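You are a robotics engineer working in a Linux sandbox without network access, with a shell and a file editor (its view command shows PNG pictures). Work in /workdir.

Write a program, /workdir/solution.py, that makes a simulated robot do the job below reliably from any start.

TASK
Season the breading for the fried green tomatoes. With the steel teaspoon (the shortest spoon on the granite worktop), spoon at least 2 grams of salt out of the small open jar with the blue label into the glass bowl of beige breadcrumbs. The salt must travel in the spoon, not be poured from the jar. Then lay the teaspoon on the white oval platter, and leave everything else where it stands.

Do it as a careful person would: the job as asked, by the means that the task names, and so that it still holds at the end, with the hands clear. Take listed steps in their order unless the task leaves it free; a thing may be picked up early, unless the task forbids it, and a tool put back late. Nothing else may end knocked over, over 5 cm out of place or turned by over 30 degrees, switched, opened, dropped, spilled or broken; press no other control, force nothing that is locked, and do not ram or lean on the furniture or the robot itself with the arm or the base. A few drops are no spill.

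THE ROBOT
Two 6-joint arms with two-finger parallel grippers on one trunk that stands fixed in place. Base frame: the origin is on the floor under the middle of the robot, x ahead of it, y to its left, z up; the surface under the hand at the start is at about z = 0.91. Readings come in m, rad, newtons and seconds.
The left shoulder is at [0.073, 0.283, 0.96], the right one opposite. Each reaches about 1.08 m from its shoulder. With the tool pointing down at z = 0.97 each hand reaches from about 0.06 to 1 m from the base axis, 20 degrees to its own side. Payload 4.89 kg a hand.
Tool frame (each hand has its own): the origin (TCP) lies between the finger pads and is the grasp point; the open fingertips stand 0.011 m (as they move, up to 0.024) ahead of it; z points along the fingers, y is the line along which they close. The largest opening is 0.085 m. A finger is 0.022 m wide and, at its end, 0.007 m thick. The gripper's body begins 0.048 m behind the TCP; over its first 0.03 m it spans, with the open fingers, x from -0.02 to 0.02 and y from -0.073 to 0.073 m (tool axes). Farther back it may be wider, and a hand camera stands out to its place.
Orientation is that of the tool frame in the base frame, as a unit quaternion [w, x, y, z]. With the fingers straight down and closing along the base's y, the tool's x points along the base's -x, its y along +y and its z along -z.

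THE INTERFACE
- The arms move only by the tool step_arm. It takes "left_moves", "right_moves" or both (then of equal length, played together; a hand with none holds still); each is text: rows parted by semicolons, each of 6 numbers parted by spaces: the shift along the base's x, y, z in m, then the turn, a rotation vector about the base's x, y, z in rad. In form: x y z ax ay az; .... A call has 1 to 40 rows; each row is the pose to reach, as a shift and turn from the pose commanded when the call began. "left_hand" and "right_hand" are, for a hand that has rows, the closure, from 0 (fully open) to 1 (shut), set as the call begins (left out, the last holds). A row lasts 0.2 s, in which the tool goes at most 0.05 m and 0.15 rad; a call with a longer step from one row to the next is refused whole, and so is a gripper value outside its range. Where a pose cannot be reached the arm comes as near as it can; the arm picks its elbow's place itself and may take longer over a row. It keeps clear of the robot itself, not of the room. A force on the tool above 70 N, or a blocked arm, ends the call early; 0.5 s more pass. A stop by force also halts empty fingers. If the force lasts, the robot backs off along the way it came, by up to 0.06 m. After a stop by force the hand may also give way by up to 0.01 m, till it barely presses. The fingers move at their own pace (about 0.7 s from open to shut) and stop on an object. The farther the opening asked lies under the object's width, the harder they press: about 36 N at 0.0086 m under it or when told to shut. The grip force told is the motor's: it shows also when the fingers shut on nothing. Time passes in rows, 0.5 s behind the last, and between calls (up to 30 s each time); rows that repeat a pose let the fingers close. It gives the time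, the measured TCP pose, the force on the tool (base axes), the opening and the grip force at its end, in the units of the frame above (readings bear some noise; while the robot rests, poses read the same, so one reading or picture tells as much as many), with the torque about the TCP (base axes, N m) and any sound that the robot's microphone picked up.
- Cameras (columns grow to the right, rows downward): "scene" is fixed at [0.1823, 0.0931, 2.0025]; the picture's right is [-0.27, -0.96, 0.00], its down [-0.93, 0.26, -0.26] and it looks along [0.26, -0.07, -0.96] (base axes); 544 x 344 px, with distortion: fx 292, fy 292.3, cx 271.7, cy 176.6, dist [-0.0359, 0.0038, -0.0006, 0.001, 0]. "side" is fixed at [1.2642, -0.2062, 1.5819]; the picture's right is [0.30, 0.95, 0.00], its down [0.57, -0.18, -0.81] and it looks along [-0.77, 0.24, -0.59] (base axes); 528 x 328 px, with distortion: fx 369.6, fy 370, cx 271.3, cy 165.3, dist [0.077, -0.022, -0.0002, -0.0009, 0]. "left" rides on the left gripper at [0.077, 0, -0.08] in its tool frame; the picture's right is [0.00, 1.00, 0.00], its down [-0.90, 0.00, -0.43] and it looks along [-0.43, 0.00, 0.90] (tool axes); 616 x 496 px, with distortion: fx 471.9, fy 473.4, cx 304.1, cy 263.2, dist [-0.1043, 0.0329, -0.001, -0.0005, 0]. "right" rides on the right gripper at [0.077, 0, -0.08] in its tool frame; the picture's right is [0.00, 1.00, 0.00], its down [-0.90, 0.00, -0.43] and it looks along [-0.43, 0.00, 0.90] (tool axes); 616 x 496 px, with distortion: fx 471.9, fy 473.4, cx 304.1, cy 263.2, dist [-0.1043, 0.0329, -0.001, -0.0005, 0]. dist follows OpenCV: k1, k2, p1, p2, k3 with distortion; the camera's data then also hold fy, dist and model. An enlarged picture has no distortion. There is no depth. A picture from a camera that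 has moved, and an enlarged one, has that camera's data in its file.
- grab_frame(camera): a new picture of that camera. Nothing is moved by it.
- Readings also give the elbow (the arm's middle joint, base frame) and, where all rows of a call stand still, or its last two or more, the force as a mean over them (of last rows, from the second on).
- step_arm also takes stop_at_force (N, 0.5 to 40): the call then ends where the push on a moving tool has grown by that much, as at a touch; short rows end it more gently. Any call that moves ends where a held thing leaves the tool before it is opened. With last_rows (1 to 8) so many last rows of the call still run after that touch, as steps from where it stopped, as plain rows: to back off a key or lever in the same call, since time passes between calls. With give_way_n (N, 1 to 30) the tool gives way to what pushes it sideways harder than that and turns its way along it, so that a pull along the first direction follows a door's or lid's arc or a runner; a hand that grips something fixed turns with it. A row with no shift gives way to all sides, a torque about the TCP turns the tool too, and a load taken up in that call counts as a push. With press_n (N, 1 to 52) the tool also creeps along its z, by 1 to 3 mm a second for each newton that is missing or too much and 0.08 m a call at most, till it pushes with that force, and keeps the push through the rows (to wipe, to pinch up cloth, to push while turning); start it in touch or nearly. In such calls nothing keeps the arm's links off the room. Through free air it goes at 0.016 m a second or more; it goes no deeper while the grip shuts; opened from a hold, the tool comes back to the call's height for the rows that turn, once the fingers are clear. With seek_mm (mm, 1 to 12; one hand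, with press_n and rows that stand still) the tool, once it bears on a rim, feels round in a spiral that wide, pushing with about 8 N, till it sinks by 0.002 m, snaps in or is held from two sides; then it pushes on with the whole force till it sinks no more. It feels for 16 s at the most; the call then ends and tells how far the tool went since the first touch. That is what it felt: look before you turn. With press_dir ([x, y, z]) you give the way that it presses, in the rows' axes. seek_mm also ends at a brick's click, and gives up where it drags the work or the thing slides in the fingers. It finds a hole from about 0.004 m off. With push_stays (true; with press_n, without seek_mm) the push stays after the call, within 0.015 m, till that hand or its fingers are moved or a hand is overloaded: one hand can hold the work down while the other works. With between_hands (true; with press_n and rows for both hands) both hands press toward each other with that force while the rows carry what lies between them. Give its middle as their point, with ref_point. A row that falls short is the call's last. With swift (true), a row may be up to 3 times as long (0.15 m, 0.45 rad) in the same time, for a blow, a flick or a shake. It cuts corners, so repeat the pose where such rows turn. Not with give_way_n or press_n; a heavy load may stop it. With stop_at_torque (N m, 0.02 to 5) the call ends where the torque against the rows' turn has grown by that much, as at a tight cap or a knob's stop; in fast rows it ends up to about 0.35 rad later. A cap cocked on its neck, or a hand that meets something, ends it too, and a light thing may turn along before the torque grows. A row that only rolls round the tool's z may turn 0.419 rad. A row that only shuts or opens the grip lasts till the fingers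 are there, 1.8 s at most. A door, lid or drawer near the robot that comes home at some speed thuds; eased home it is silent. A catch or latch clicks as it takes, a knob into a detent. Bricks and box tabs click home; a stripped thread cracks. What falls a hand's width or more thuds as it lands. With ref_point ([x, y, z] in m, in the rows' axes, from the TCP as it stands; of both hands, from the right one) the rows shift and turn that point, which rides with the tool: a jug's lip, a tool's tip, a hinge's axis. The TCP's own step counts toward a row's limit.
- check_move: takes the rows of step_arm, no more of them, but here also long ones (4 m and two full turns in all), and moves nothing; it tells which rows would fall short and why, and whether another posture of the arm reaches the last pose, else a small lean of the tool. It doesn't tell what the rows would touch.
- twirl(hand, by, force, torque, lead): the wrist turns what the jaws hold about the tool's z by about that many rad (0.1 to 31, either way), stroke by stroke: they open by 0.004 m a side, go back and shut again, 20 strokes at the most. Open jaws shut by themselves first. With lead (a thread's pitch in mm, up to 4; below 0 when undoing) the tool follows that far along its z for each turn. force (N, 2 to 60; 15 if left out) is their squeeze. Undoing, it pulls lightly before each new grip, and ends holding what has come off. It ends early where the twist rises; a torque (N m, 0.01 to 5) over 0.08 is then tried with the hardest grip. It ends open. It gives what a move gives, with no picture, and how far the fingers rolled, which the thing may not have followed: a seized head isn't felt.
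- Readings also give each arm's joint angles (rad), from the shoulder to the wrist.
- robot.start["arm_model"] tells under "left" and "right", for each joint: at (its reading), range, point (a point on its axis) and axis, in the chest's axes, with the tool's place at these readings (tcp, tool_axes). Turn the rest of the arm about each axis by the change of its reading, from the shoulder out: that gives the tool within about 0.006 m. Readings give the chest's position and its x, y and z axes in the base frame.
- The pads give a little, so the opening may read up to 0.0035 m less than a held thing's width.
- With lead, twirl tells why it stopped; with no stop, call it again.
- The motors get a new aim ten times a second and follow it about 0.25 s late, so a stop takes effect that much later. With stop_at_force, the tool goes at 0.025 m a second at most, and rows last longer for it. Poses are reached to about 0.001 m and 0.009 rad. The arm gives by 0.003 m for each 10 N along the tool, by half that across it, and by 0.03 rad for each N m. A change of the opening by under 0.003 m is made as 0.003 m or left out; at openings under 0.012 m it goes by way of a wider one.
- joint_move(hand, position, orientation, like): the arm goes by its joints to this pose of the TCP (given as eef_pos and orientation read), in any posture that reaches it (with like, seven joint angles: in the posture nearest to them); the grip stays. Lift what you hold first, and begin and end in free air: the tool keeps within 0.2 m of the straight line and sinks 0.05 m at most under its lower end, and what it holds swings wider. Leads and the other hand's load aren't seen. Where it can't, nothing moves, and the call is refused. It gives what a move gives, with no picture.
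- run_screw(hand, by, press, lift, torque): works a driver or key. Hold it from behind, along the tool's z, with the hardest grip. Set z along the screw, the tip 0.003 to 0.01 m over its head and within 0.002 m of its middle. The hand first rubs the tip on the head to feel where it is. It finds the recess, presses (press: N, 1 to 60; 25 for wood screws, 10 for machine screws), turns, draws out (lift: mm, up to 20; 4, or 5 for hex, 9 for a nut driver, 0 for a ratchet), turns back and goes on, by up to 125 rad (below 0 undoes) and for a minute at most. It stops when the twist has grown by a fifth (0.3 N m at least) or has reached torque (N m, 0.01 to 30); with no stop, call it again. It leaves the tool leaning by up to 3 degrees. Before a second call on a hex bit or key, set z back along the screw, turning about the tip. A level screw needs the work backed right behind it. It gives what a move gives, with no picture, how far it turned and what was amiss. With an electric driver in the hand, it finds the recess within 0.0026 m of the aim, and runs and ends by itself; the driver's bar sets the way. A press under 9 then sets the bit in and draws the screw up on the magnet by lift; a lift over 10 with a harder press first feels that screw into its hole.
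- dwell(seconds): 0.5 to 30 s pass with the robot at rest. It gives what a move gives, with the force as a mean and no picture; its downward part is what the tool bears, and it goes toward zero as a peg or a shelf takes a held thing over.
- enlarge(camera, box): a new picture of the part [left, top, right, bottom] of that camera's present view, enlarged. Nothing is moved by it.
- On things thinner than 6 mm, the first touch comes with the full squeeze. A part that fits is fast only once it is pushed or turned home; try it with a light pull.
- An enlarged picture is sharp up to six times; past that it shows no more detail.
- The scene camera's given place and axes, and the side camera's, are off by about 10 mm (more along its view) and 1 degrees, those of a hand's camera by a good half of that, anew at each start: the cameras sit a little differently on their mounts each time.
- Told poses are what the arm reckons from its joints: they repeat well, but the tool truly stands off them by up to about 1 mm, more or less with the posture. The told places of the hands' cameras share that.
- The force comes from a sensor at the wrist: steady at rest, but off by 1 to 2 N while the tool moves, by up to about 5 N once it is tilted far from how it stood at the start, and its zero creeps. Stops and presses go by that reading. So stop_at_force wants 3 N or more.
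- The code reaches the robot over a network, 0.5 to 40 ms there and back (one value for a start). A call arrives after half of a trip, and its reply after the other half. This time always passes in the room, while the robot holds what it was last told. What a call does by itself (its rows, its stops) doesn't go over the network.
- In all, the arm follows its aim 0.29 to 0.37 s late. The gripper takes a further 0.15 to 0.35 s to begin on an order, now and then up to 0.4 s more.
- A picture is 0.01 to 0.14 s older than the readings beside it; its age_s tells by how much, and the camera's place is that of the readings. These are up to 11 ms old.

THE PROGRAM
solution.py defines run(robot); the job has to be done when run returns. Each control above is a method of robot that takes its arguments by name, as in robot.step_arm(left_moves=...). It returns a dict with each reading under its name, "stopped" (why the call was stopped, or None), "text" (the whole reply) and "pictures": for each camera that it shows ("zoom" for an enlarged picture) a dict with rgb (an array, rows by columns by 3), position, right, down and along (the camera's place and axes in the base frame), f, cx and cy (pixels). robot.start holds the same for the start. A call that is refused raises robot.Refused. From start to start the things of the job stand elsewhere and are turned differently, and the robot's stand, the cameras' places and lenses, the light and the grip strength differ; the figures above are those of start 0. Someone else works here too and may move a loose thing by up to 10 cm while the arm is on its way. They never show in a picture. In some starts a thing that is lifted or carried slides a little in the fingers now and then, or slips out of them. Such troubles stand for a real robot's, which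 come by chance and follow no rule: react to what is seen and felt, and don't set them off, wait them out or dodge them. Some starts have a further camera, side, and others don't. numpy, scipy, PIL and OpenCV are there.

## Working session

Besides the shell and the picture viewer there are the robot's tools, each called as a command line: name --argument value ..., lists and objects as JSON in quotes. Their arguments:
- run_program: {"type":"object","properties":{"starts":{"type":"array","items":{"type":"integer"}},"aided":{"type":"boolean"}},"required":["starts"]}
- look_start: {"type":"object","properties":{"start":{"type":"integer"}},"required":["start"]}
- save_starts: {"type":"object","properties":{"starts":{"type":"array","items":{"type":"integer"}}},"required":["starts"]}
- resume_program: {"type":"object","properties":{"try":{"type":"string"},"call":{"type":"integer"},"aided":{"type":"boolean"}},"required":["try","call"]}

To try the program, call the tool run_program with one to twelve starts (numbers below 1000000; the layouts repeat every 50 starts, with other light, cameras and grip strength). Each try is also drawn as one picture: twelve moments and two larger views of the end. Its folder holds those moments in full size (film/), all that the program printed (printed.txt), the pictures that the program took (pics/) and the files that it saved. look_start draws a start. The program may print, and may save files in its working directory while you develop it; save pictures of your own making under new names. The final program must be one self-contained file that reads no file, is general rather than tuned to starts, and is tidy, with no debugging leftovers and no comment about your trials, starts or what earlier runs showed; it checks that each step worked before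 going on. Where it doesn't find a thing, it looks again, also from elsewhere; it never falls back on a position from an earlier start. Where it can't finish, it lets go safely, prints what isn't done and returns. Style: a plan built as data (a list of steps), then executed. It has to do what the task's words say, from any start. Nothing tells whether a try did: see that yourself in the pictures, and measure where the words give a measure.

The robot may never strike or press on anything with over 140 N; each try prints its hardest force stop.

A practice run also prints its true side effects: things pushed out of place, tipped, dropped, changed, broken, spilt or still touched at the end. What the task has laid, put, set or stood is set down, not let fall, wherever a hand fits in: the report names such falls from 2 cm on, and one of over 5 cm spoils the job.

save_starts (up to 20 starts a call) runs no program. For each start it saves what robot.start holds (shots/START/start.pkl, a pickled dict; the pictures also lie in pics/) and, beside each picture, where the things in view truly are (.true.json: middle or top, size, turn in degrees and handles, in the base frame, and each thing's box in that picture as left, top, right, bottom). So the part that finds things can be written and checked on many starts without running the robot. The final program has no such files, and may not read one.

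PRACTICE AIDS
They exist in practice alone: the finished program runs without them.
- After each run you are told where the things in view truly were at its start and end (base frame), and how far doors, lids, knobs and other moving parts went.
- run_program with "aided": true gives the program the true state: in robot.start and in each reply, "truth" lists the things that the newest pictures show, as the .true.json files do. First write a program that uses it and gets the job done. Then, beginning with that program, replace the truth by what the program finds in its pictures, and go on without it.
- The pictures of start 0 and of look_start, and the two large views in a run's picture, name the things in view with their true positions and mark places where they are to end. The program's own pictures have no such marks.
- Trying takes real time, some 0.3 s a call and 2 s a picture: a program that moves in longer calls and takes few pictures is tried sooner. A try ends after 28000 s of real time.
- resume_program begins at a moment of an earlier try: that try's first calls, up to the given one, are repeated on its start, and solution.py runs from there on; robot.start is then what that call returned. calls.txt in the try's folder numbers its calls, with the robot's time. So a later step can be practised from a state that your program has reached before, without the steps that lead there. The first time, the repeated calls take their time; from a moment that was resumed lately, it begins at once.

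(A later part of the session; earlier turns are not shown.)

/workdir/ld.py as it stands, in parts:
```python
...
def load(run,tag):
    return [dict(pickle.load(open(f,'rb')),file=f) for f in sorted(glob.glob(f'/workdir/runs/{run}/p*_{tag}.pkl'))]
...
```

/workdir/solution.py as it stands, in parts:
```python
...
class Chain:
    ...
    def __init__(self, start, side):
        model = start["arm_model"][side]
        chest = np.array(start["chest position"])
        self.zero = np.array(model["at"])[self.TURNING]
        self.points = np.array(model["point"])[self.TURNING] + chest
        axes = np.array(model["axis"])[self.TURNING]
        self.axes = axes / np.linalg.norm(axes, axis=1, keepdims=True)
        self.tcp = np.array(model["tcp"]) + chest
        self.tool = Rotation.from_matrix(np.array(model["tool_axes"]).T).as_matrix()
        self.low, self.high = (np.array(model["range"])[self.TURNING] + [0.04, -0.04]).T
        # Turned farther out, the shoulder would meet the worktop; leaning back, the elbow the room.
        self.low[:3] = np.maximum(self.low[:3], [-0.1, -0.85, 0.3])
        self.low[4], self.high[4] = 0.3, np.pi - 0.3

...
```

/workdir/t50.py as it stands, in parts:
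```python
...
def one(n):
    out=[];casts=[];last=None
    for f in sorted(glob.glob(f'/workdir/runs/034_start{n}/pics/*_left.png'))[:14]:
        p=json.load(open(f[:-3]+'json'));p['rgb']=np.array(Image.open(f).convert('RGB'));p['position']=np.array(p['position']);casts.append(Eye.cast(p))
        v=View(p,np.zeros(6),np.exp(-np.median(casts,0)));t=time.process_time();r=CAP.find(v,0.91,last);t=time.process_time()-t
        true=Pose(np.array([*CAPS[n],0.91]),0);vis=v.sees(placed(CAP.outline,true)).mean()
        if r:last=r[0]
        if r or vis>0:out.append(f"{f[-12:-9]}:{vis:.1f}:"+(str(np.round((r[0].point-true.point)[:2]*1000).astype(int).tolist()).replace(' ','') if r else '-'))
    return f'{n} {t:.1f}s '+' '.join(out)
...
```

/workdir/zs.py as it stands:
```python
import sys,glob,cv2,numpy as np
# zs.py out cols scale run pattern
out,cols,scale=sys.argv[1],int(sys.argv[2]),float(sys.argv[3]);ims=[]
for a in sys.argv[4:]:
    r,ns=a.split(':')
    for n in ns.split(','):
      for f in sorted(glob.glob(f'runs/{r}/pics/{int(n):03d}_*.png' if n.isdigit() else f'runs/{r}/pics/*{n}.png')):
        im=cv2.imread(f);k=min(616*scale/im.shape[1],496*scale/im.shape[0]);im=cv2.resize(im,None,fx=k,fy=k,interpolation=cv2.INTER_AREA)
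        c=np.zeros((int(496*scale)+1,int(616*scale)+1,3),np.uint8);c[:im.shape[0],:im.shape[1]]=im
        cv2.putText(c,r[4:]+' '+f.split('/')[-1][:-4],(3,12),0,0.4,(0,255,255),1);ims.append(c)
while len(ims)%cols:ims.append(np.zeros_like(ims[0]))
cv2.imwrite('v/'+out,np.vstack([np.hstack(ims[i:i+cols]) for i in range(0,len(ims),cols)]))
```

run_program --starts '[40,41,42,43,44,45,46,47,48,49]' --aided false

```text
start 40: the program ran to its end; ended at 300 s after 197 calls; force stops 0; side effects: none; picture: runs/038_start40/film.png
truly, at the start (base frame, m): teaspoon middle [0.29, -0.245, 0.917], turned 85.0 degrees; salt jar middle [0.44, -0.049, 0.942], turned 36.0 degrees; crumb bowl middle [0.821, 0.134, 0.956], turned -90.0 degrees; serving platter middle [0.32, 0.25, 0.924], turned -90.0 degrees; salt jar cap middle [0.57, -0.2, 0.918], turned -90.0 degrees; green tomato slice middle [0.554, 0.274, 0.92], turned -168.0 degrees; green tomato slice middle [0.543, 0.194, 0.92], turned 145.0 degrees; glass lid middle [0.82, -0.237, 1.093], turned -109.0 degrees; baking tray middle [0.591, 0.224, 0.922], turned -92.0 degrees; paper towel middle [0.591, 0.223, 0.914], its own corners [[0.484, 0.402, 0.915], [0.474, 0.05, 0.914], [0.698, 0.044, 0.914], [0.708, 0.396, 0.914]], 100% lying open; green tomato slice middle [0.544, 0.353, 0.92], turned -121.0 degrees; green tomato slice middle [0.55, 0.109, 0.92], turned 98.0 degrees; green tomato slice middle [0.663, 0.257, 0.92], turned 4.0 degrees; green tomato slice middle [0.666, 0.185, 0.921], turned -43.0 degrees; electric skillet middle [0.818, -0.231, 0.992], turned -90.0 degrees; green tomato slice middle [0.653, 0.343, 0.92], turned 51.0 degrees
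truly, at the end (base frame, m): teaspoon middle [0.319, 0.244, 0.923], turned 90.0 degrees; salt jar middle [0.44, -0.042, 0.942], turned 38.0 degrees; crumb bowl middle [0.821, 0.134, 0.956], turned -90.0 degrees; serving platter middle [0.32, 0.25, 0.924], turned -90.0 degrees; green tomato slice middle [0.543, 0.194, 0.92], turned 145.0 degrees; green tomato slice middle [0.554, 0.274, 0.92], turned -168.0 degrees; green tomato slice middle [0.55, 0.109, 0.92], turned 98.0 degrees; green tomato slice middle [0.544, 0.353, 0.92], turned -121.0 degrees; baking tray middle [0.591, 0.224, 0.922], turned -92.0 degrees; paper towel middle [0.591, 0.223, 0.914], its own corners [[0.484, 0.402, 0.915], [0.474, 0.05, 0.914], [0.698, 0.044, 0.914], [0.708, 0.396, 0.914]], 100% lying open
While trying to turn the teaspoon within reach: the teaspoon slipped out of the fingers.
While trying to take the teaspoon: the teaspoon slipped out of the fingers.
While trying to put the teaspoon down for a new grip: the teaspoon slipped out of the fingers.
At least 4.6 g of salt went into the breadcrumbs.
The teaspoon lies on the platter.

start 41: the program ran to its end; ended at 155 s after 95 calls; force stops 0; side effects: none; picture: runs/038_start41/film.png
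truly, at the start (base frame, m): teaspoon middle [0.463, -0.139, 0.917], turned 172.0 degrees; salt jar middle [0.569, -0.036, 0.942], turned 49.0 degrees; crumb bowl middle [0.871, 0.134, 0.956], turned -90.0 degrees; serving platter middle [0.37, 0.25, 0.924], turned -90.0 degrees; green tomato slice middle [0.594, 0.353, 0.92], turned -121.0 degrees; salt jar cap middle [0.62, -0.2, 0.918], turned -90.0 degrees; green tomato slice middle [0.604, 0.274, 0.92], turned -168.0 degrees; green tomato slice middle [0.703, 0.342, 0.92], turned 51.0 degrees; baking tray middle [0.641, 0.224, 0.922], turned -92.0 degrees; paper towel middle [0.641, 0.223, 0.914], its own corners [[0.534, 0.402, 0.915], [0.524, 0.05, 0.914], [0.748, 0.044, 0.914], [0.758, 0.396, 0.914]], 100% lying open; green tomato slice middle [0.713, 0.257, 0.92], turned 4.0 degrees; green tomato slice middle [0.593, 0.194, 0.92], turned 145.0 degrees; green tomato slice middle [0.716, 0.185, 0.921], turned -43.0 degrees; flour bowl middle [0.76, 0.55, 0.963], turned -90.0 degrees; green tomato slice middle [0.6, 0.109, 0.92], turned 98.0 degrees; dredging fork middle [0.555, 0.6, 0.921], turned -86.0 degrees
truly, at the end (base frame, m): teaspoon middle [0.37, 0.25, 0.923], turned 90.0 degrees; salt jar middle [0.572, -0.027, 0.942], turned 49.0 degrees; crumb bowl middle [0.871, 0.134, 0.956], turned -90.0 degrees; serving platter middle [0.37, 0.25, 0.924], turned -90.0 degrees; green tomato slice middle [0.593, 0.194, 0.92], turned 145.0 degrees; green tomato slice middle [0.604, 0.274, 0.92], turned -168.0 degrees; green tomato slice middle [0.6, 0.109, 0.92], turned 98.0 degrees; green tomato slice middle [0.594, 0.353, 0.92], turned -121.0 degrees; baking tray middle [0.641, 0.224, 0.922], turned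 -92.0 degrees; paper towel middle [0.641, 0.223, 0.914], its own corners [[0.534, 0.402, 0.915], [0.524, 0.05, 0.914], [0.748, 0.044, 0.914], [0.758, 0.396, 0.914]], 100% lying open
At least 3.2 g of salt went into the breadcrumbs.
The teaspoon lies on the platter.

start 42: the program ran to its end; ended at 204 s after 117 calls; force stops 0; side effects: none; picture: runs/038_start42/film.png
truly, at the start (base frame, m): teaspoon middle [0.304, -0.239, 0.917], turned -56.0 degrees; salt jar middle [0.5, -0.03, 0.942], turned -90.0 degrees; crumb bowl middle [0.821, 0.134, 0.956], turned -90.0 degrees; serving platter middle [0.29, 0.178, 0.924], turned -95.0 degrees; salt jar cap middle [0.57, -0.2, 0.918], turned -90.0 degrees; green tomato slice middle [0.543, 0.194, 0.92], turned 145.0 degrees; green tomato slice middle [0.55, 0.109, 0.92], turned 98.0 degrees; glass lid middle [0.82, -0.237, 1.093], turned -109.0 degrees; green tomato slice middle [0.554, 0.274, 0.92], turned -168.0 degrees; baking tray middle [0.591, 0.224, 0.922], turned -92.0 degrees; paper towel middle [0.591, 0.223, 0.914], its own corners [[0.484, 0.402, 0.915], [0.474, 0.05, 0.914], [0.698, 0.044, 0.914], [0.708, 0.396, 0.914]], 100% lying open; green tomato slice middle [0.656, 0.11, 0.92], turned -90.0 degrees; green tomato slice middle [0.544, 0.353, 0.92], turned -121.0 degrees; green tomato slice middle [0.666, 0.185, 0.921], turned -43.0 degrees; electric skillet middle [0.818, -0.231, 0.992], turned -90.0 degrees; green tomato slice middle [0.663, 0.257, 0.92], turned 4.0 degrees
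truly, at the end (base frame, m): teaspoon middle [0.29, 0.177, 0.923], turned 84.0 degrees; salt jar middle [0.501, -0.021, 0.942], turned -90.0 degrees; crumb bowl middle [0.821, 0.134, 0.956], turned -90.0 degrees; serving platter middle [0.29, 0.178, 0.924], turned -95.0 degrees; green tomato slice middle [0.543, 0.194, 0.92], turned 145.0 degrees; green tomato slice middle [0.55, 0.109, 0.92], turned 98.0 degrees; green tomato slice middle [0.554, 0.274, 0.92], turned -168.0 degrees
At least 3.2 g of salt went into the breadcrumbs.
The teaspoon lies on the platter.

start 43: the program ran to its end; ended at 219 s after 127 calls; force stops 0; side effects: none; picture: runs/038_start43/film.png
truly, at the start (base frame, m): teaspoon middle [0.427, -0.18, 0.917], turned -42.0 degrees; salt jar middle [0.494, -0.009, 0.942], turned 120.0 degrees; crumb bowl middle [0.821, 0.184, 0.956], turned -90.0 degrees; serving platter middle [0.32, 0.3, 0.924], turned -90.0 degrees; green tomato slice middle [0.543, 0.244, 0.92], turned 145.0 degrees; green tomato slice middle [0.554, 0.324, 0.92], turned -168.0 degrees; baking tray middle [0.591, 0.274, 0.922], turned -92.0 degrees; paper towel middle [0.591, 0.273, 0.914], its own corners [[0.484, 0.452, 0.915], [0.474, 0.1, 0.914], [0.698, 0.094, 0.914], [0.708, 0.446, 0.914]], 100% lying open; green tomato slice middle [0.544, 0.403, 0.92], turned -121.0 degrees; salt jar cap middle [0.57, -0.15, 0.918], turned -90.0 degrees; green tomato slice middle [0.55, 0.159, 0.92], turned 98.0 degrees; green tomato slice middle [0.663, 0.307, 0.92], turned 4.0 degrees; green tomato slice middle [0.666, 0.235, 0.921], turned -43.0 degrees; glass lid middle [0.82, -0.187, 1.093], turned -109.0 degrees; green tomato slice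 middle [0.653, 0.393, 0.92], turned 51.0 degrees; green tomato slice middle [0.656, 0.159, 0.92], turned -90.0 degrees
truly, at the end (base frame, m): teaspoon middle [0.319, 0.3, 0.923], turned 89.0 degrees; salt jar middle [0.496, -0.004, 0.942], turned 121.0 degrees; crumb bowl middle [0.821, 0.184, 0.956], turned -90.0 degrees; serving platter middle [0.32, 0.3, 0.924], turned -90.0 degrees; green tomato slice middle [0.543, 0.244, 0.92], turned 145.0 degrees; green tomato slice middle [0.554, 0.324, 0.92], turned -168.0 degrees; green tomato slice middle [0.55, 0.159, 0.92], turned 98.0 degrees; green tomato slice middle [0.544, 0.403, 0.92], turned -121.0 degrees; baking tray middle [0.591, 0.274, 0.922], turned -92.0 degrees; paper towel middle [0.591, 0.273, 0.914], its own corners [[0.484, 0.452, 0.915], [0.474, 0.1, 0.914], [0.698, 0.094, 0.914], [0.708, 0.446, 0.914]], 100% lying open
truly, parts that move: heat dial turns from 0 (shut) to 220 (open) degrees: 40 at the start, 40 to 40 on the way, 40 at the end
While trying to turn the teaspoon within reach: the teaspoon slipped out of the fingers.
At least 4.7 g of salt went into the breadcrumbs.
The teaspoon lies on the platter.

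start 44: the program ran to its end; ended at 162 s after 95 calls; force stops 0; side effects: none; picture: runs/038_start44/film.png
truly, at the start (base frame, m): teaspoon middle [0.411, -0.207, 0.917], turned 171.0 degrees; salt jar middle [0.447, 0.002, 0.942], turned -83.0 degrees; crumb bowl middle [0.821, 0.184, 0.956], turned -90.0 degrees; serving platter middle [0.32, 0.3, 0.924], turned -90.0 degrees; salt jar cap middle [0.57, -0.15, 0.918], turned -90.0 degrees; glass lid middle [0.82, -0.187, 1.093], turned -109.0 degrees; green tomato slice middle [0.543, 0.244, 0.92], turned 145.0 degrees; green tomato slice middle [0.554, 0.324, 0.92], turned -168.0 degrees; electric skillet middle [0.818, -0.181, 0.992], turned -90.0 degrees; green tomato slice middle [0.55, 0.159, 0.92], turned 98.0 degrees; baking tray middle [0.591, 0.274, 0.922], turned -92.0 degrees; paper towel middle [0.591, 0.273, 0.914], its own corners [[0.484, 0.452, 0.915], [0.474, 0.1, 0.914], [0.698, 0.094, 0.914], [0.708, 0.446, 0.914]], 100% lying open; green tomato slice middle [0.544, 0.403, 0.92], turned -121.0 degrees; bamboo board middle [0.795, -0.193, 0.919], turned -90.0 degrees; green tomato slice middle [0.666, 0.235, 0.921], turned -43.0 degrees; green tomato slice middle [0.663, 0.307, 0.92], turned 4.0 degrees
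truly, at the end (base frame, m): teaspoon middle [0.319, 0.3, 0.923], turned 90.0 degrees; salt jar middle [0.448, 0.011, 0.942], turned -82.0 degrees; crumb bowl middle [0.821, 0.184, 0.956], turned -90.0 degrees; serving platter middle [0.32, 0.3, 0.924], turned -90.0 degrees; green tomato slice middle [0.543, 0.244, 0.92], turned 145.0 degrees; green tomato slice middle [0.554, 0.324, 0.92], turned -168.0 degrees; green tomato slice middle [0.55, 0.159, 0.92], turned 98.0 degrees; green tomato slice middle [0.544, 0.403, 0.92], turned -121.0 degrees; baking tray middle [0.591, 0.274, 0.922], turned -92.0 degrees; paper towel middle [0.591, 0.273, 0.914], its own corners [[0.484, 0.452, 0.915], [0.474, 0.1, 0.914], [0.698, 0.094, 0.914], [0.708, 0.446, 0.914]], 100% lying open
truly, parts that move: heat dial turns from 0 (shut) to 220 (open) degrees: 40 at the start, 40 to 40 on the way, 40 at the end; tongs lock ring slides from 0 (shut) to 13 (open) mm: -0 at the start, -0 to -0 on the way, -0 at the end
At least 2.9 g of salt went into the breadcrumbs.
The teaspoon lies on the platter.

start 45: the program ran to its end; ended at 340 s after 210 calls; force stops 0; side effects: none; picture: runs/038_start45/film.png
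truly, at the start (base frame, m): teaspoon middle [0.32, -0.139, 0.917], turned -87.0 degrees; salt jar middle [0.393, -0.009, 0.942], turned -160.0 degrees; crumb bowl middle [0.821, 0.134, 0.956], turned -90.0 degrees; serving platter middle [0.308, 0.242, 0.924], turned 90.0 degrees; green tomato slice middle [0.544, 0.353, 0.92], turned -121.0 degrees; green tomato slice middle [0.653, 0.343, 0.92], turned 51.0 degrees; green tomato slice middle [0.554, 0.274, 0.92], turned -168.0 degrees; green tomato slice middle [0.663, 0.257, 0.92], turned 4.0 degrees; baking tray middle [0.591, 0.224, 0.922], turned -92.0 degrees; paper towel middle [0.591, 0.223, 0.914], its own corners [[0.484, 0.402, 0.915], [0.474, 0.05, 0.914], [0.698, 0.044, 0.914], [0.708, 0.396, 0.914]], 100% lying open; flour bowl middle [0.71, 0.55, 0.963], turned -90.0 degrees; salt jar cap middle [0.57, -0.2, 0.918], turned -90.0 degrees; green tomato slice middle [0.543, 0.194, 0.92], turned 145.0 degrees; dredging fork middle [0.505, 0.6, 0.921], turned -86.0 degrees; green tomato slice middle [0.666, 0.185, 0.921], turned -43.0 degrees; buttermilk bowl middle [0.822, 0.329, 0.949], turned -90.0 degrees
truly, at the end (base frame, m): teaspoon middle [0.307, 0.242, 0.923], turned 90.0 degrees; salt jar middle [0.393, 0.001, 0.942], turned -162.0 degrees; crumb bowl middle [0.821, 0.134, 0.956], turned -90.0 degrees; serving platter middle [0.308, 0.242, 0.924], turned 90.0 degrees; green tomato slice middle [0.543, 0.194, 0.92], turned 145.0 degrees; green tomato slice middle [0.554, 0.274, 0.92], turned -168.0 degrees; green tomato slice middle [0.55, 0.109, 0.92], turned 98.0 degrees; green tomato slice middle [0.544, 0.353, 0.92], turned -121.0 degrees; baking tray middle [0.591, 0.224, 0.922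], turned -92.0 degrees; paper towel middle [0.591, 0.223, 0.914], its own corners [[0.484, 0.402, 0.915], [0.474, 0.05, 0.914], [0.698, 0.044, 0.914], [0.708, 0.396, 0.914]], 100% lying open
While trying to fill the teaspoon with salt: the teaspoon has shifted in the fingers.
While trying to take the teaspoon: the teaspoon slipped out of the fingers.
While trying to fill the teaspoon with salt: the teaspoon has shifted in the fingers.
At least 4.2 g of salt went into the breadcrumbs.
The teaspoon lies on the platter.

start 46: the program ran to its end; ended at 299 s after 187 calls; force stops 0; side effects: none; picture: runs/038_start46/film.png
truly, at the start (base frame, m): teaspoon middle [0.285, -0.19, 0.917], turned 68.0 degrees; salt jar middle [0.473, -0.057, 0.942], turned 139.0 degrees; crumb bowl middle [0.821, 0.134, 0.956], turned -90.0 degrees; serving platter middle [0.32, 0.25, 0.924], turned -90.0 degrees; salt jar cap middle [0.57, -0.2, 0.918], turned -90.0 degrees; glass lid middle [0.82, -0.237, 1.093], turned -109.0 degrees; green tomato slice middle [0.554, 0.274, 0.92], turned -168.0 degrees; green tomato slice middle [0.544, 0.353, 0.92], turned -121.0 degrees; green tomato slice middle [0.543, 0.194, 0.92], turned 145.0 degrees; electric skillet middle [0.818, -0.231, 0.992], turned -90.0 degrees; baking tray middle [0.591, 0.224, 0.922], turned -92.0 degrees; paper towel middle [0.591, 0.223, 0.914], its own corners [[0.484, 0.402, 0.915], [0.474, 0.05, 0.914], [0.698, 0.044, 0.914], [0.708, 0.396, 0.914]], 100% lying open; green tomato slice middle [0.653, 0.343, 0.92], turned 51.0 degrees; green tomato slice middle [0.663, 0.257, 0.92], turned 4.0 degrees; green tomato slice middle [0.55, 0.109, 0.92], turned 98.0 degrees; bamboo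 board middle [0.795, -0.243, 0.919], turned -90.0 degrees
truly, at the end (base frame, m): teaspoon middle [0.318, 0.247, 0.923], turned 90.0 degrees; salt jar middle [0.474, -0.054, 0.942], turned 139.0 degrees; crumb bowl middle [0.821, 0.134, 0.956], turned -90.0 degrees; serving platter middle [0.32, 0.25, 0.924], turned -90.0 degrees; green tomato slice middle [0.543, 0.194, 0.92], turned 145.0 degrees; green tomato slice middle [0.554, 0.274, 0.92], turned -168.0 degrees; green tomato slice middle [0.55, 0.109, 0.92], turned 98.0 degrees; green tomato slice middle [0.544, 0.353, 0.92], turned -121.0 degrees; baking tray middle [0.591, 0.224, 0.922], turned -92.0 degrees; paper towel middle [0.591, 0.223, 0.914], its own corners [[0.484, 0.402, 0.915], [0.474, 0.05, 0.914], [0.698, 0.044, 0.914], [0.708, 0.396, 0.914]], 100% lying open
While trying to take the teaspoon: the teaspoon slipped out of the fingers.
While trying to take the teaspoon: the teaspoon slipped out of the fingers.
At least 3.3 g of salt went into the breadcrumbs.
The teaspoon lies on the platter.

start 47: the program ran to its end; ended at 193 s after 105 calls; force stops 0; side effects: none; picture: runs/038_start47/film.png
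truly, at the start (base frame, m): teaspoon middle [0.425, -0.267, 0.917], turned -69.0 degrees; salt jar middle [0.494, -0.09, 0.942], turned -170.0 degrees; crumb bowl middle [0.871, 0.084, 0.956], turned -90.0 degrees; serving platter middle [0.37, 0.2, 0.924], turned -90.0 degrees; salt jar cap middle [0.62, -0.25, 0.918], turned -90.0 degrees; green tomato slice middle [0.593, 0.144, 0.92], turned 145.0 degrees; green tomato slice middle [0.604, 0.224, 0.92], turned -168.0 degrees; baking tray middle [0.641, 0.174, 0.922], turned -92.0 degrees; paper towel middle [0.641, 0.173, 0.914], its own corners [[0.534, 0.352, 0.915], [0.524, 0.0, 0.914], [0.748, -0.006, 0.914], [0.758, 0.346, 0.914]], 100% lying open; green tomato slice middle [0.594, 0.303, 0.92], turned -121.0 degrees; green tomato slice middle [0.6, 0.059, 0.92], turned 98.0 degrees; green tomato slice middle [0.713, 0.207, 0.92], turned 4.0 degrees; green tomato slice middle [0.716, 0.135, 0.921], turned -43.0 degrees; green tomato slice middle [0.703, 0.292, 0.92], turned 51.0 degrees; green tomato slice middle [0.706, 0.059, 0.92], turned -90.0 degrees; glass lid middle [0.87, -0.287, 1.093], turned -109.0 degrees
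truly, at the end (base frame, m): teaspoon middle [0.37, 0.199, 0.923], turned 90.0 degrees; salt jar middle [0.497, -0.081, 0.942], turned -169.0 degrees; crumb bowl middle [0.871, 0.084, 0.956], turned -90.0 degrees; serving platter middle [0.37, 0.2, 0.924], turned -90.0 degrees; green tomato slice middle [0.593, 0.144, 0.92], turned 145.0 degrees; green tomato slice middle [0.604, 0.224, 0.92], turned -168.0 degrees; green tomato slice middle [0.6, 0.059, 0.92], turned 98.0 degrees; green tomato slice middle [0.594, 0.303, 0.92], turned -121.0 degrees; baking tray middle [0.641, 0.174, 0.922], turned -92.0 degrees; paper towel middle [0.641, 0.173, 0.914], its own corners [[0.534, 0.352, 0.915], [0.524, 0.0, 0.914], [0.748, -0.006, 0.914], [0.758, 0.346, 0.914]], 100% lying open
At least 3.5 g of salt went into the breadcrumbs.
The teaspoon lies on the platter.

start 48: the program ran to its end; ended at 168 s after 96 calls; force stops 0; side effects: none; picture: runs/038_start48/film.png
truly, at the start (base frame, m): teaspoon middle [0.284, -0.144, 0.917], turned -109.0 degrees; salt jar middle [0.455, 0.001, 0.942], turned 172.0 degrees; crumb bowl middle [0.821, 0.184, 0.956], turned -90.0 degrees; serving platter middle [0.32, 0.3, 0.924], turned -90.0 degrees; salt jar cap middle [0.57, -0.15, 0.918], turned -90.0 degrees; glass lid middle [0.82, -0.187, 1.093], turned -109.0 degrees; green tomato slice middle [0.543, 0.244, 0.92], turned 145.0 degrees; green tomato slice middle [0.554, 0.324, 0.92], turned -168.0 degrees; baking tray middle [0.591, 0.274, 0.922], turned -92.0 degrees; paper towel middle [0.591, 0.273, 0.914], its own corners [[0.484, 0.452, 0.915], [0.474, 0.1, 0.914], [0.698, 0.094, 0.914], [0.708, 0.446, 0.914]], 100% lying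 open; electric skillet middle [0.818, -0.181, 0.992], turned -90.0 degrees; green tomato slice middle [0.544, 0.403, 0.92], turned -121.0 degrees; green tomato slice middle [0.55, 0.159, 0.92], turned 98.0 degrees; bamboo board middle [0.795, -0.193, 0.919], turned -90.0 degrees; green tomato slice middle [0.663, 0.307, 0.92], turned 4.0 degrees; green tomato slice middle [0.666, 0.235, 0.921], turned -43.0 degrees
truly, at the end (base frame, m): teaspoon middle [0.32, 0.301, 0.923], turned 90.0 degrees; salt jar middle [0.456, 0.01, 0.942], turned 172.0 degrees; crumb bowl middle [0.821, 0.184, 0.956], turned -90.0 degrees; serving platter middle [0.32, 0.3, 0.924], turned -90.0 degrees; green tomato slice middle [0.543, 0.244, 0.92], turned 145.0 degrees; green tomato slice middle [0.554, 0.324, 0.92], turned -168.0 degrees; green tomato slice middle [0.55, 0.159, 0.92], turned 98.0 degrees; green tomato slice middle [0.544, 0.403, 0.92], turned -121.0 degrees; baking tray middle [0.591, 0.274, 0.922], turned -92.0 degrees; paper towel middle [0.591, 0.273, 0.914], its own corners [[0.484, 0.452, 0.915], [0.474, 0.1, 0.914], [0.698, 0.094, 0.914], [0.708, 0.446, 0.914]], 100% lying open
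truly, parts that move: second utensil unit drawer slides from 0 (shut) to 495 (open) mm: 0 at the start, 0 to 0 on the way, 0 at the end
At least 3.8 g of salt went into the breadcrumbs.
The teaspoon lies on the platter.

start 49: the program ran to its end; ended at 701 s after 444 calls; force stops 0; side effects: none; picture: runs/038_start49/film.png
truly, at the start (base frame, m): teaspoon middle [0.282, -0.254, 0.917], turned -161.0 degrees; salt jar middle [0.427, -0.087, 0.942], turned 74.0 degrees; crumb bowl middle [0.821, 0.084, 0.956], turned -90.0 degrees; serving platter middle [0.32, 0.2, 0.924], turned -90.0 degrees; salt jar cap middle [0.57, -0.25, 0.918], turned -90.0 degrees; green tomato slice middle [0.543, 0.144, 0.92], turned 145.0 degrees; green tomato slice middle [0.554, 0.224, 0.92], turned -168.0 degrees; baking tray middle [0.591, 0.174, 0.922], turned -92.0 degrees; paper towel middle [0.591, 0.173, 0.914], its own corners [[0.484, 0.352, 0.915], [0.474, 0.0, 0.914], [0.698, -0.006, 0.914], [0.708, 0.346, 0.914]], 100% lying open; green tomato slice middle [0.544, 0.303, 0.92], turned -121.0 degrees; green tomato slice middle [0.55, 0.059, 0.92], turned 98.0 degrees; green tomato slice middle [0.663, 0.207, 0.92], turned 4.0 degrees; green tomato slice middle [0.666, 0.135, 0.921], turned -43.0 degrees; green tomato slice middle [0.653, 0.293, 0.92], turned 51.0 degrees; green tomato slice middle [0.656, 0.06, 0.92], turned -90.0 degrees; glass lid middle [0.82, -0.287, 1.093], turned -109.0 degrees
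truly, at the end (base frame, m): teaspoon middle [0.32, 0.199, 0.923], turned 90.0 degrees; salt jar middle [0.435, -0.075, 0.942], turned 73.0 degrees; crumb bowl middle [0.821, 0.084, 0.956], turned -90.0 degrees; serving platter middle [0.32, 0.2, 0.924], turned -90.0 degrees; green tomato slice middle [0.543, 0.144, 0.92], turned 145.0 degrees; green tomato slice middle [0.554, 0.224, 0.92], turned -168.0 degrees; green tomato slice middle [0.55, 0.059, 0.92], turned 98.0 degrees; green tomato slice middle [0.544, 0.303, 0.92], turned -121.0 degrees; baking tray middle [0.591, 0.174, 0.922], turned -92.0 degrees; paper towel middle [0.591, 0.173, 0.914], its own corners [[0.484, 0.352, 0.915], [0.474, 0.0, 0.914], [0.698, -0.006, 0.914], [0.708, 0.346, 0.914]], 100% lying open
truly, parts that move: heat dial turns from 0 (shut) to 220 (open) degrees: 40 at the start, 40 to 40 on the way, 40 at the end
While trying to fill the teaspoon with salt: the teaspoon has shifted in the fingers.
While trying to fill the teaspoon with salt: the teaspoon has shifted in the fingers.
While trying to take the teaspoon: the teaspoon slipped out of the fingers.
While trying to put the teaspoon down for a new grip: the teaspoon slipped out of the fingers.
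While trying to take the teaspoon: the teaspoon slipped out of the fingers.
While trying to take the teaspoon: the teaspoon slipped out of the fingers.
While trying to take the teaspoon: the teaspoon slipped out of the fingers.
While trying to put the teaspoon down for a new grip: the teaspoon slipped out of the fingers.
While trying to fill the teaspoon with salt: the teaspoon slipped out of the fingers.
At least 3.0 g of salt went into the breadcrumbs.
The teaspoon lies on the platter.
```

```bash
cd /workdir && cat > t53.py <<'E'
import glob,json,cv2,numpy as np
rows=[]
for n in range(40,50):
    d=f'runs/038_start{n}/pics/'
    fs=sorted(glob.glob(d+'*_zoom.png'));pos=[json.load(open(f[:-3]+'json'))['position'] for f in fs]
    L=sorted(glob.glob(d+'*_left.png'))
    ims=[]
    for f in fs[-5:-2]+[L[-1]]:
        im=cv2.imread(f);k=min(170/im.shape[1],190/im.shape[0]);im=cv2.resize(im,None,fx=k,fy=k,interpolation=cv2.INTER_AREA)
        c=np.zeros((192,172,3),np.uint8);c[:im.shape[0],:im.shape[1]]=im;cv2.putText(c,f'{n} '+f[-12:-4],(2,12),0,0.4,(0,0,255),1);ims.append(c)
    rows.append(np.hstack(ims))
cv2.imwrite('v/a.png',np.hstack([np.vstack(rows[:5]),np.vstack(rows[5:])]))
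E
python3 t53.py; python3 zs.py b.png 8 0.27 038_start49:zoom; md5sum solution.py runs/038_start49/solution.py; grep -c "slipped out" runs/038_start4*/printed.txt
```

```text
3416a9cc6d10e4076747a53964559bdf  solution.py
3416a9cc6d10e4076747a53964559bdf  runs/038_start49/solution.py
runs/038_start40/printed.txt:3
runs/038_start41/printed.txt:0
runs/038_start42/printed.txt:0
runs/038_start43/printed.txt:1
runs/038_start44/printed.txt:0
runs/038_start45/printed.txt:1
runs/038_start46/printed.txt:2
runs/038_start47/printed.txt:0
runs/038_start48/printed.txt:0
runs/038_start49/printed.txt:7
```

View /workdir/v/a.png

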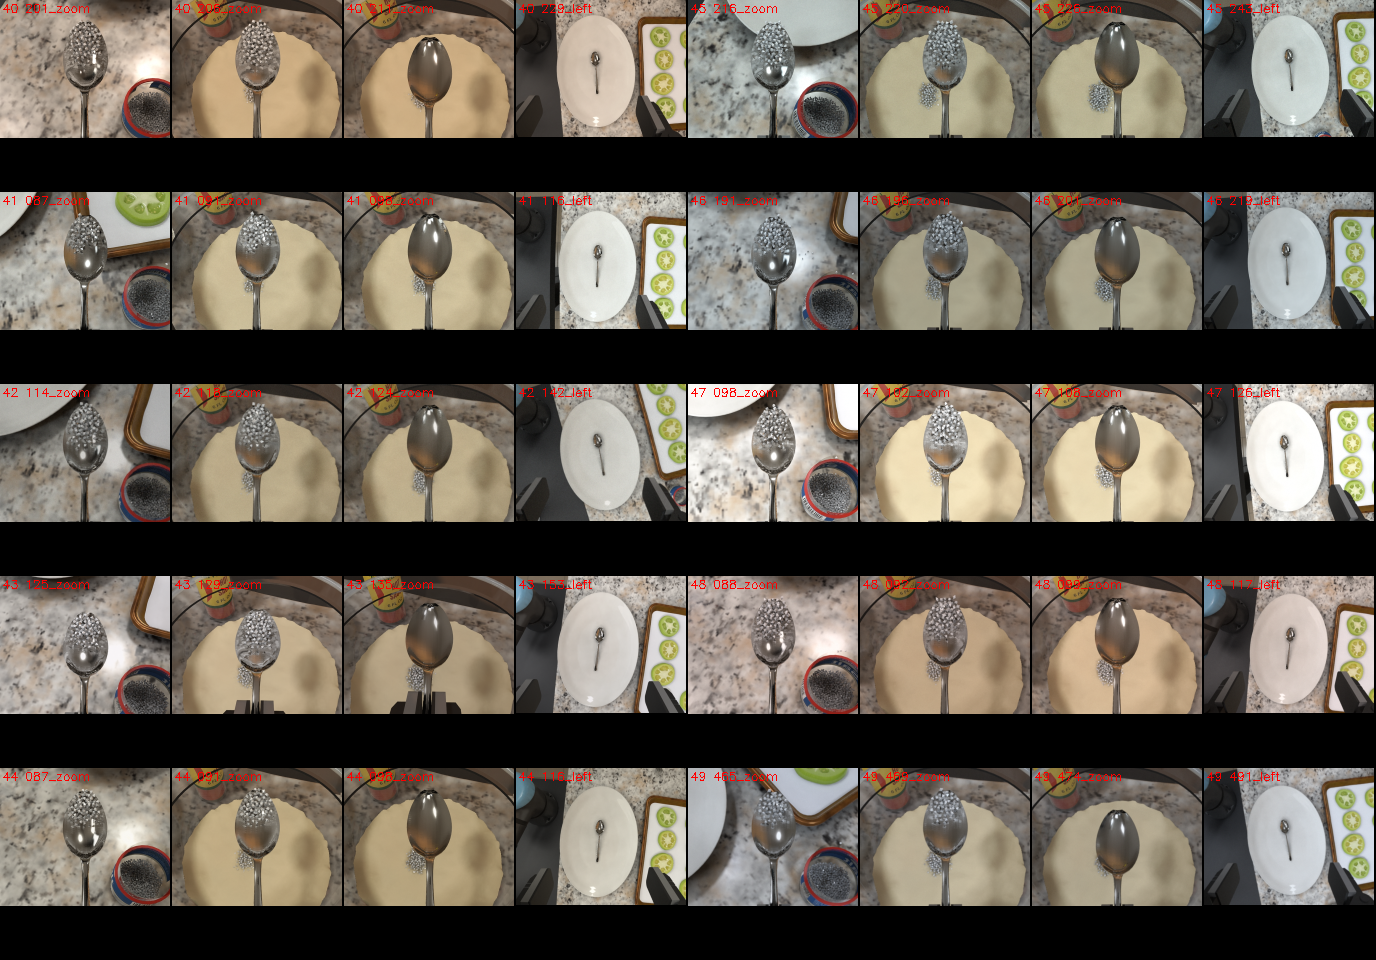

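View /workdir/v/b.png

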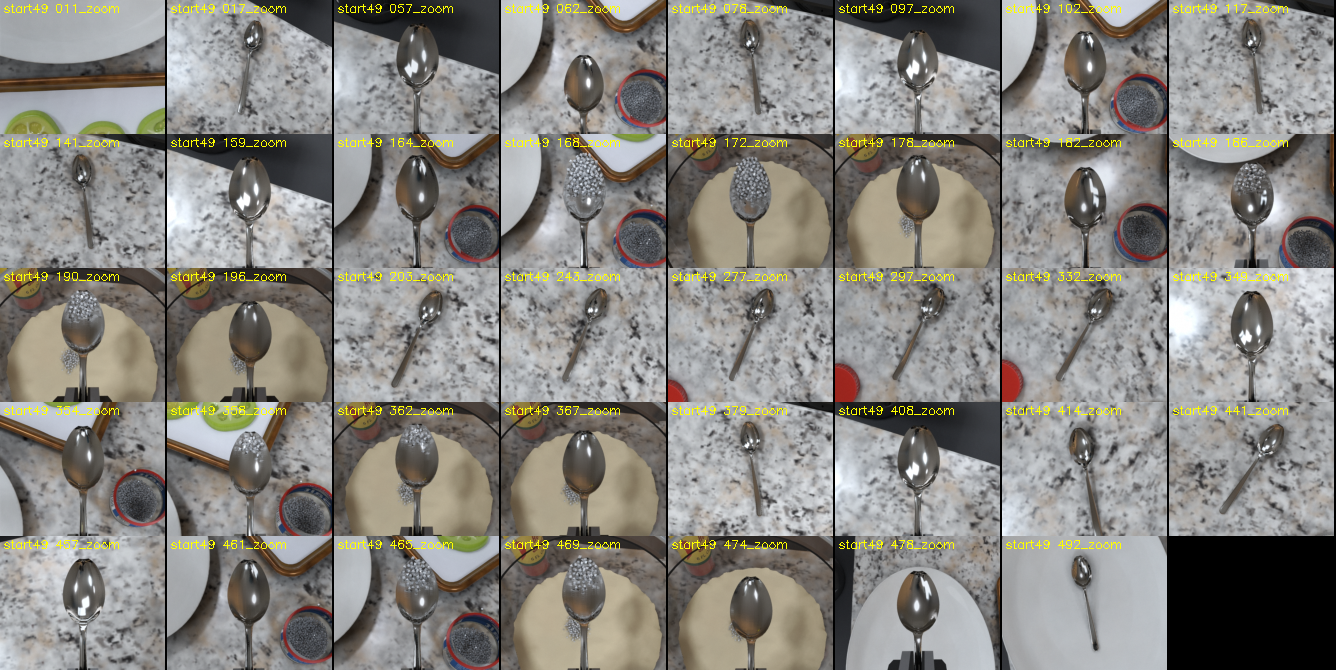

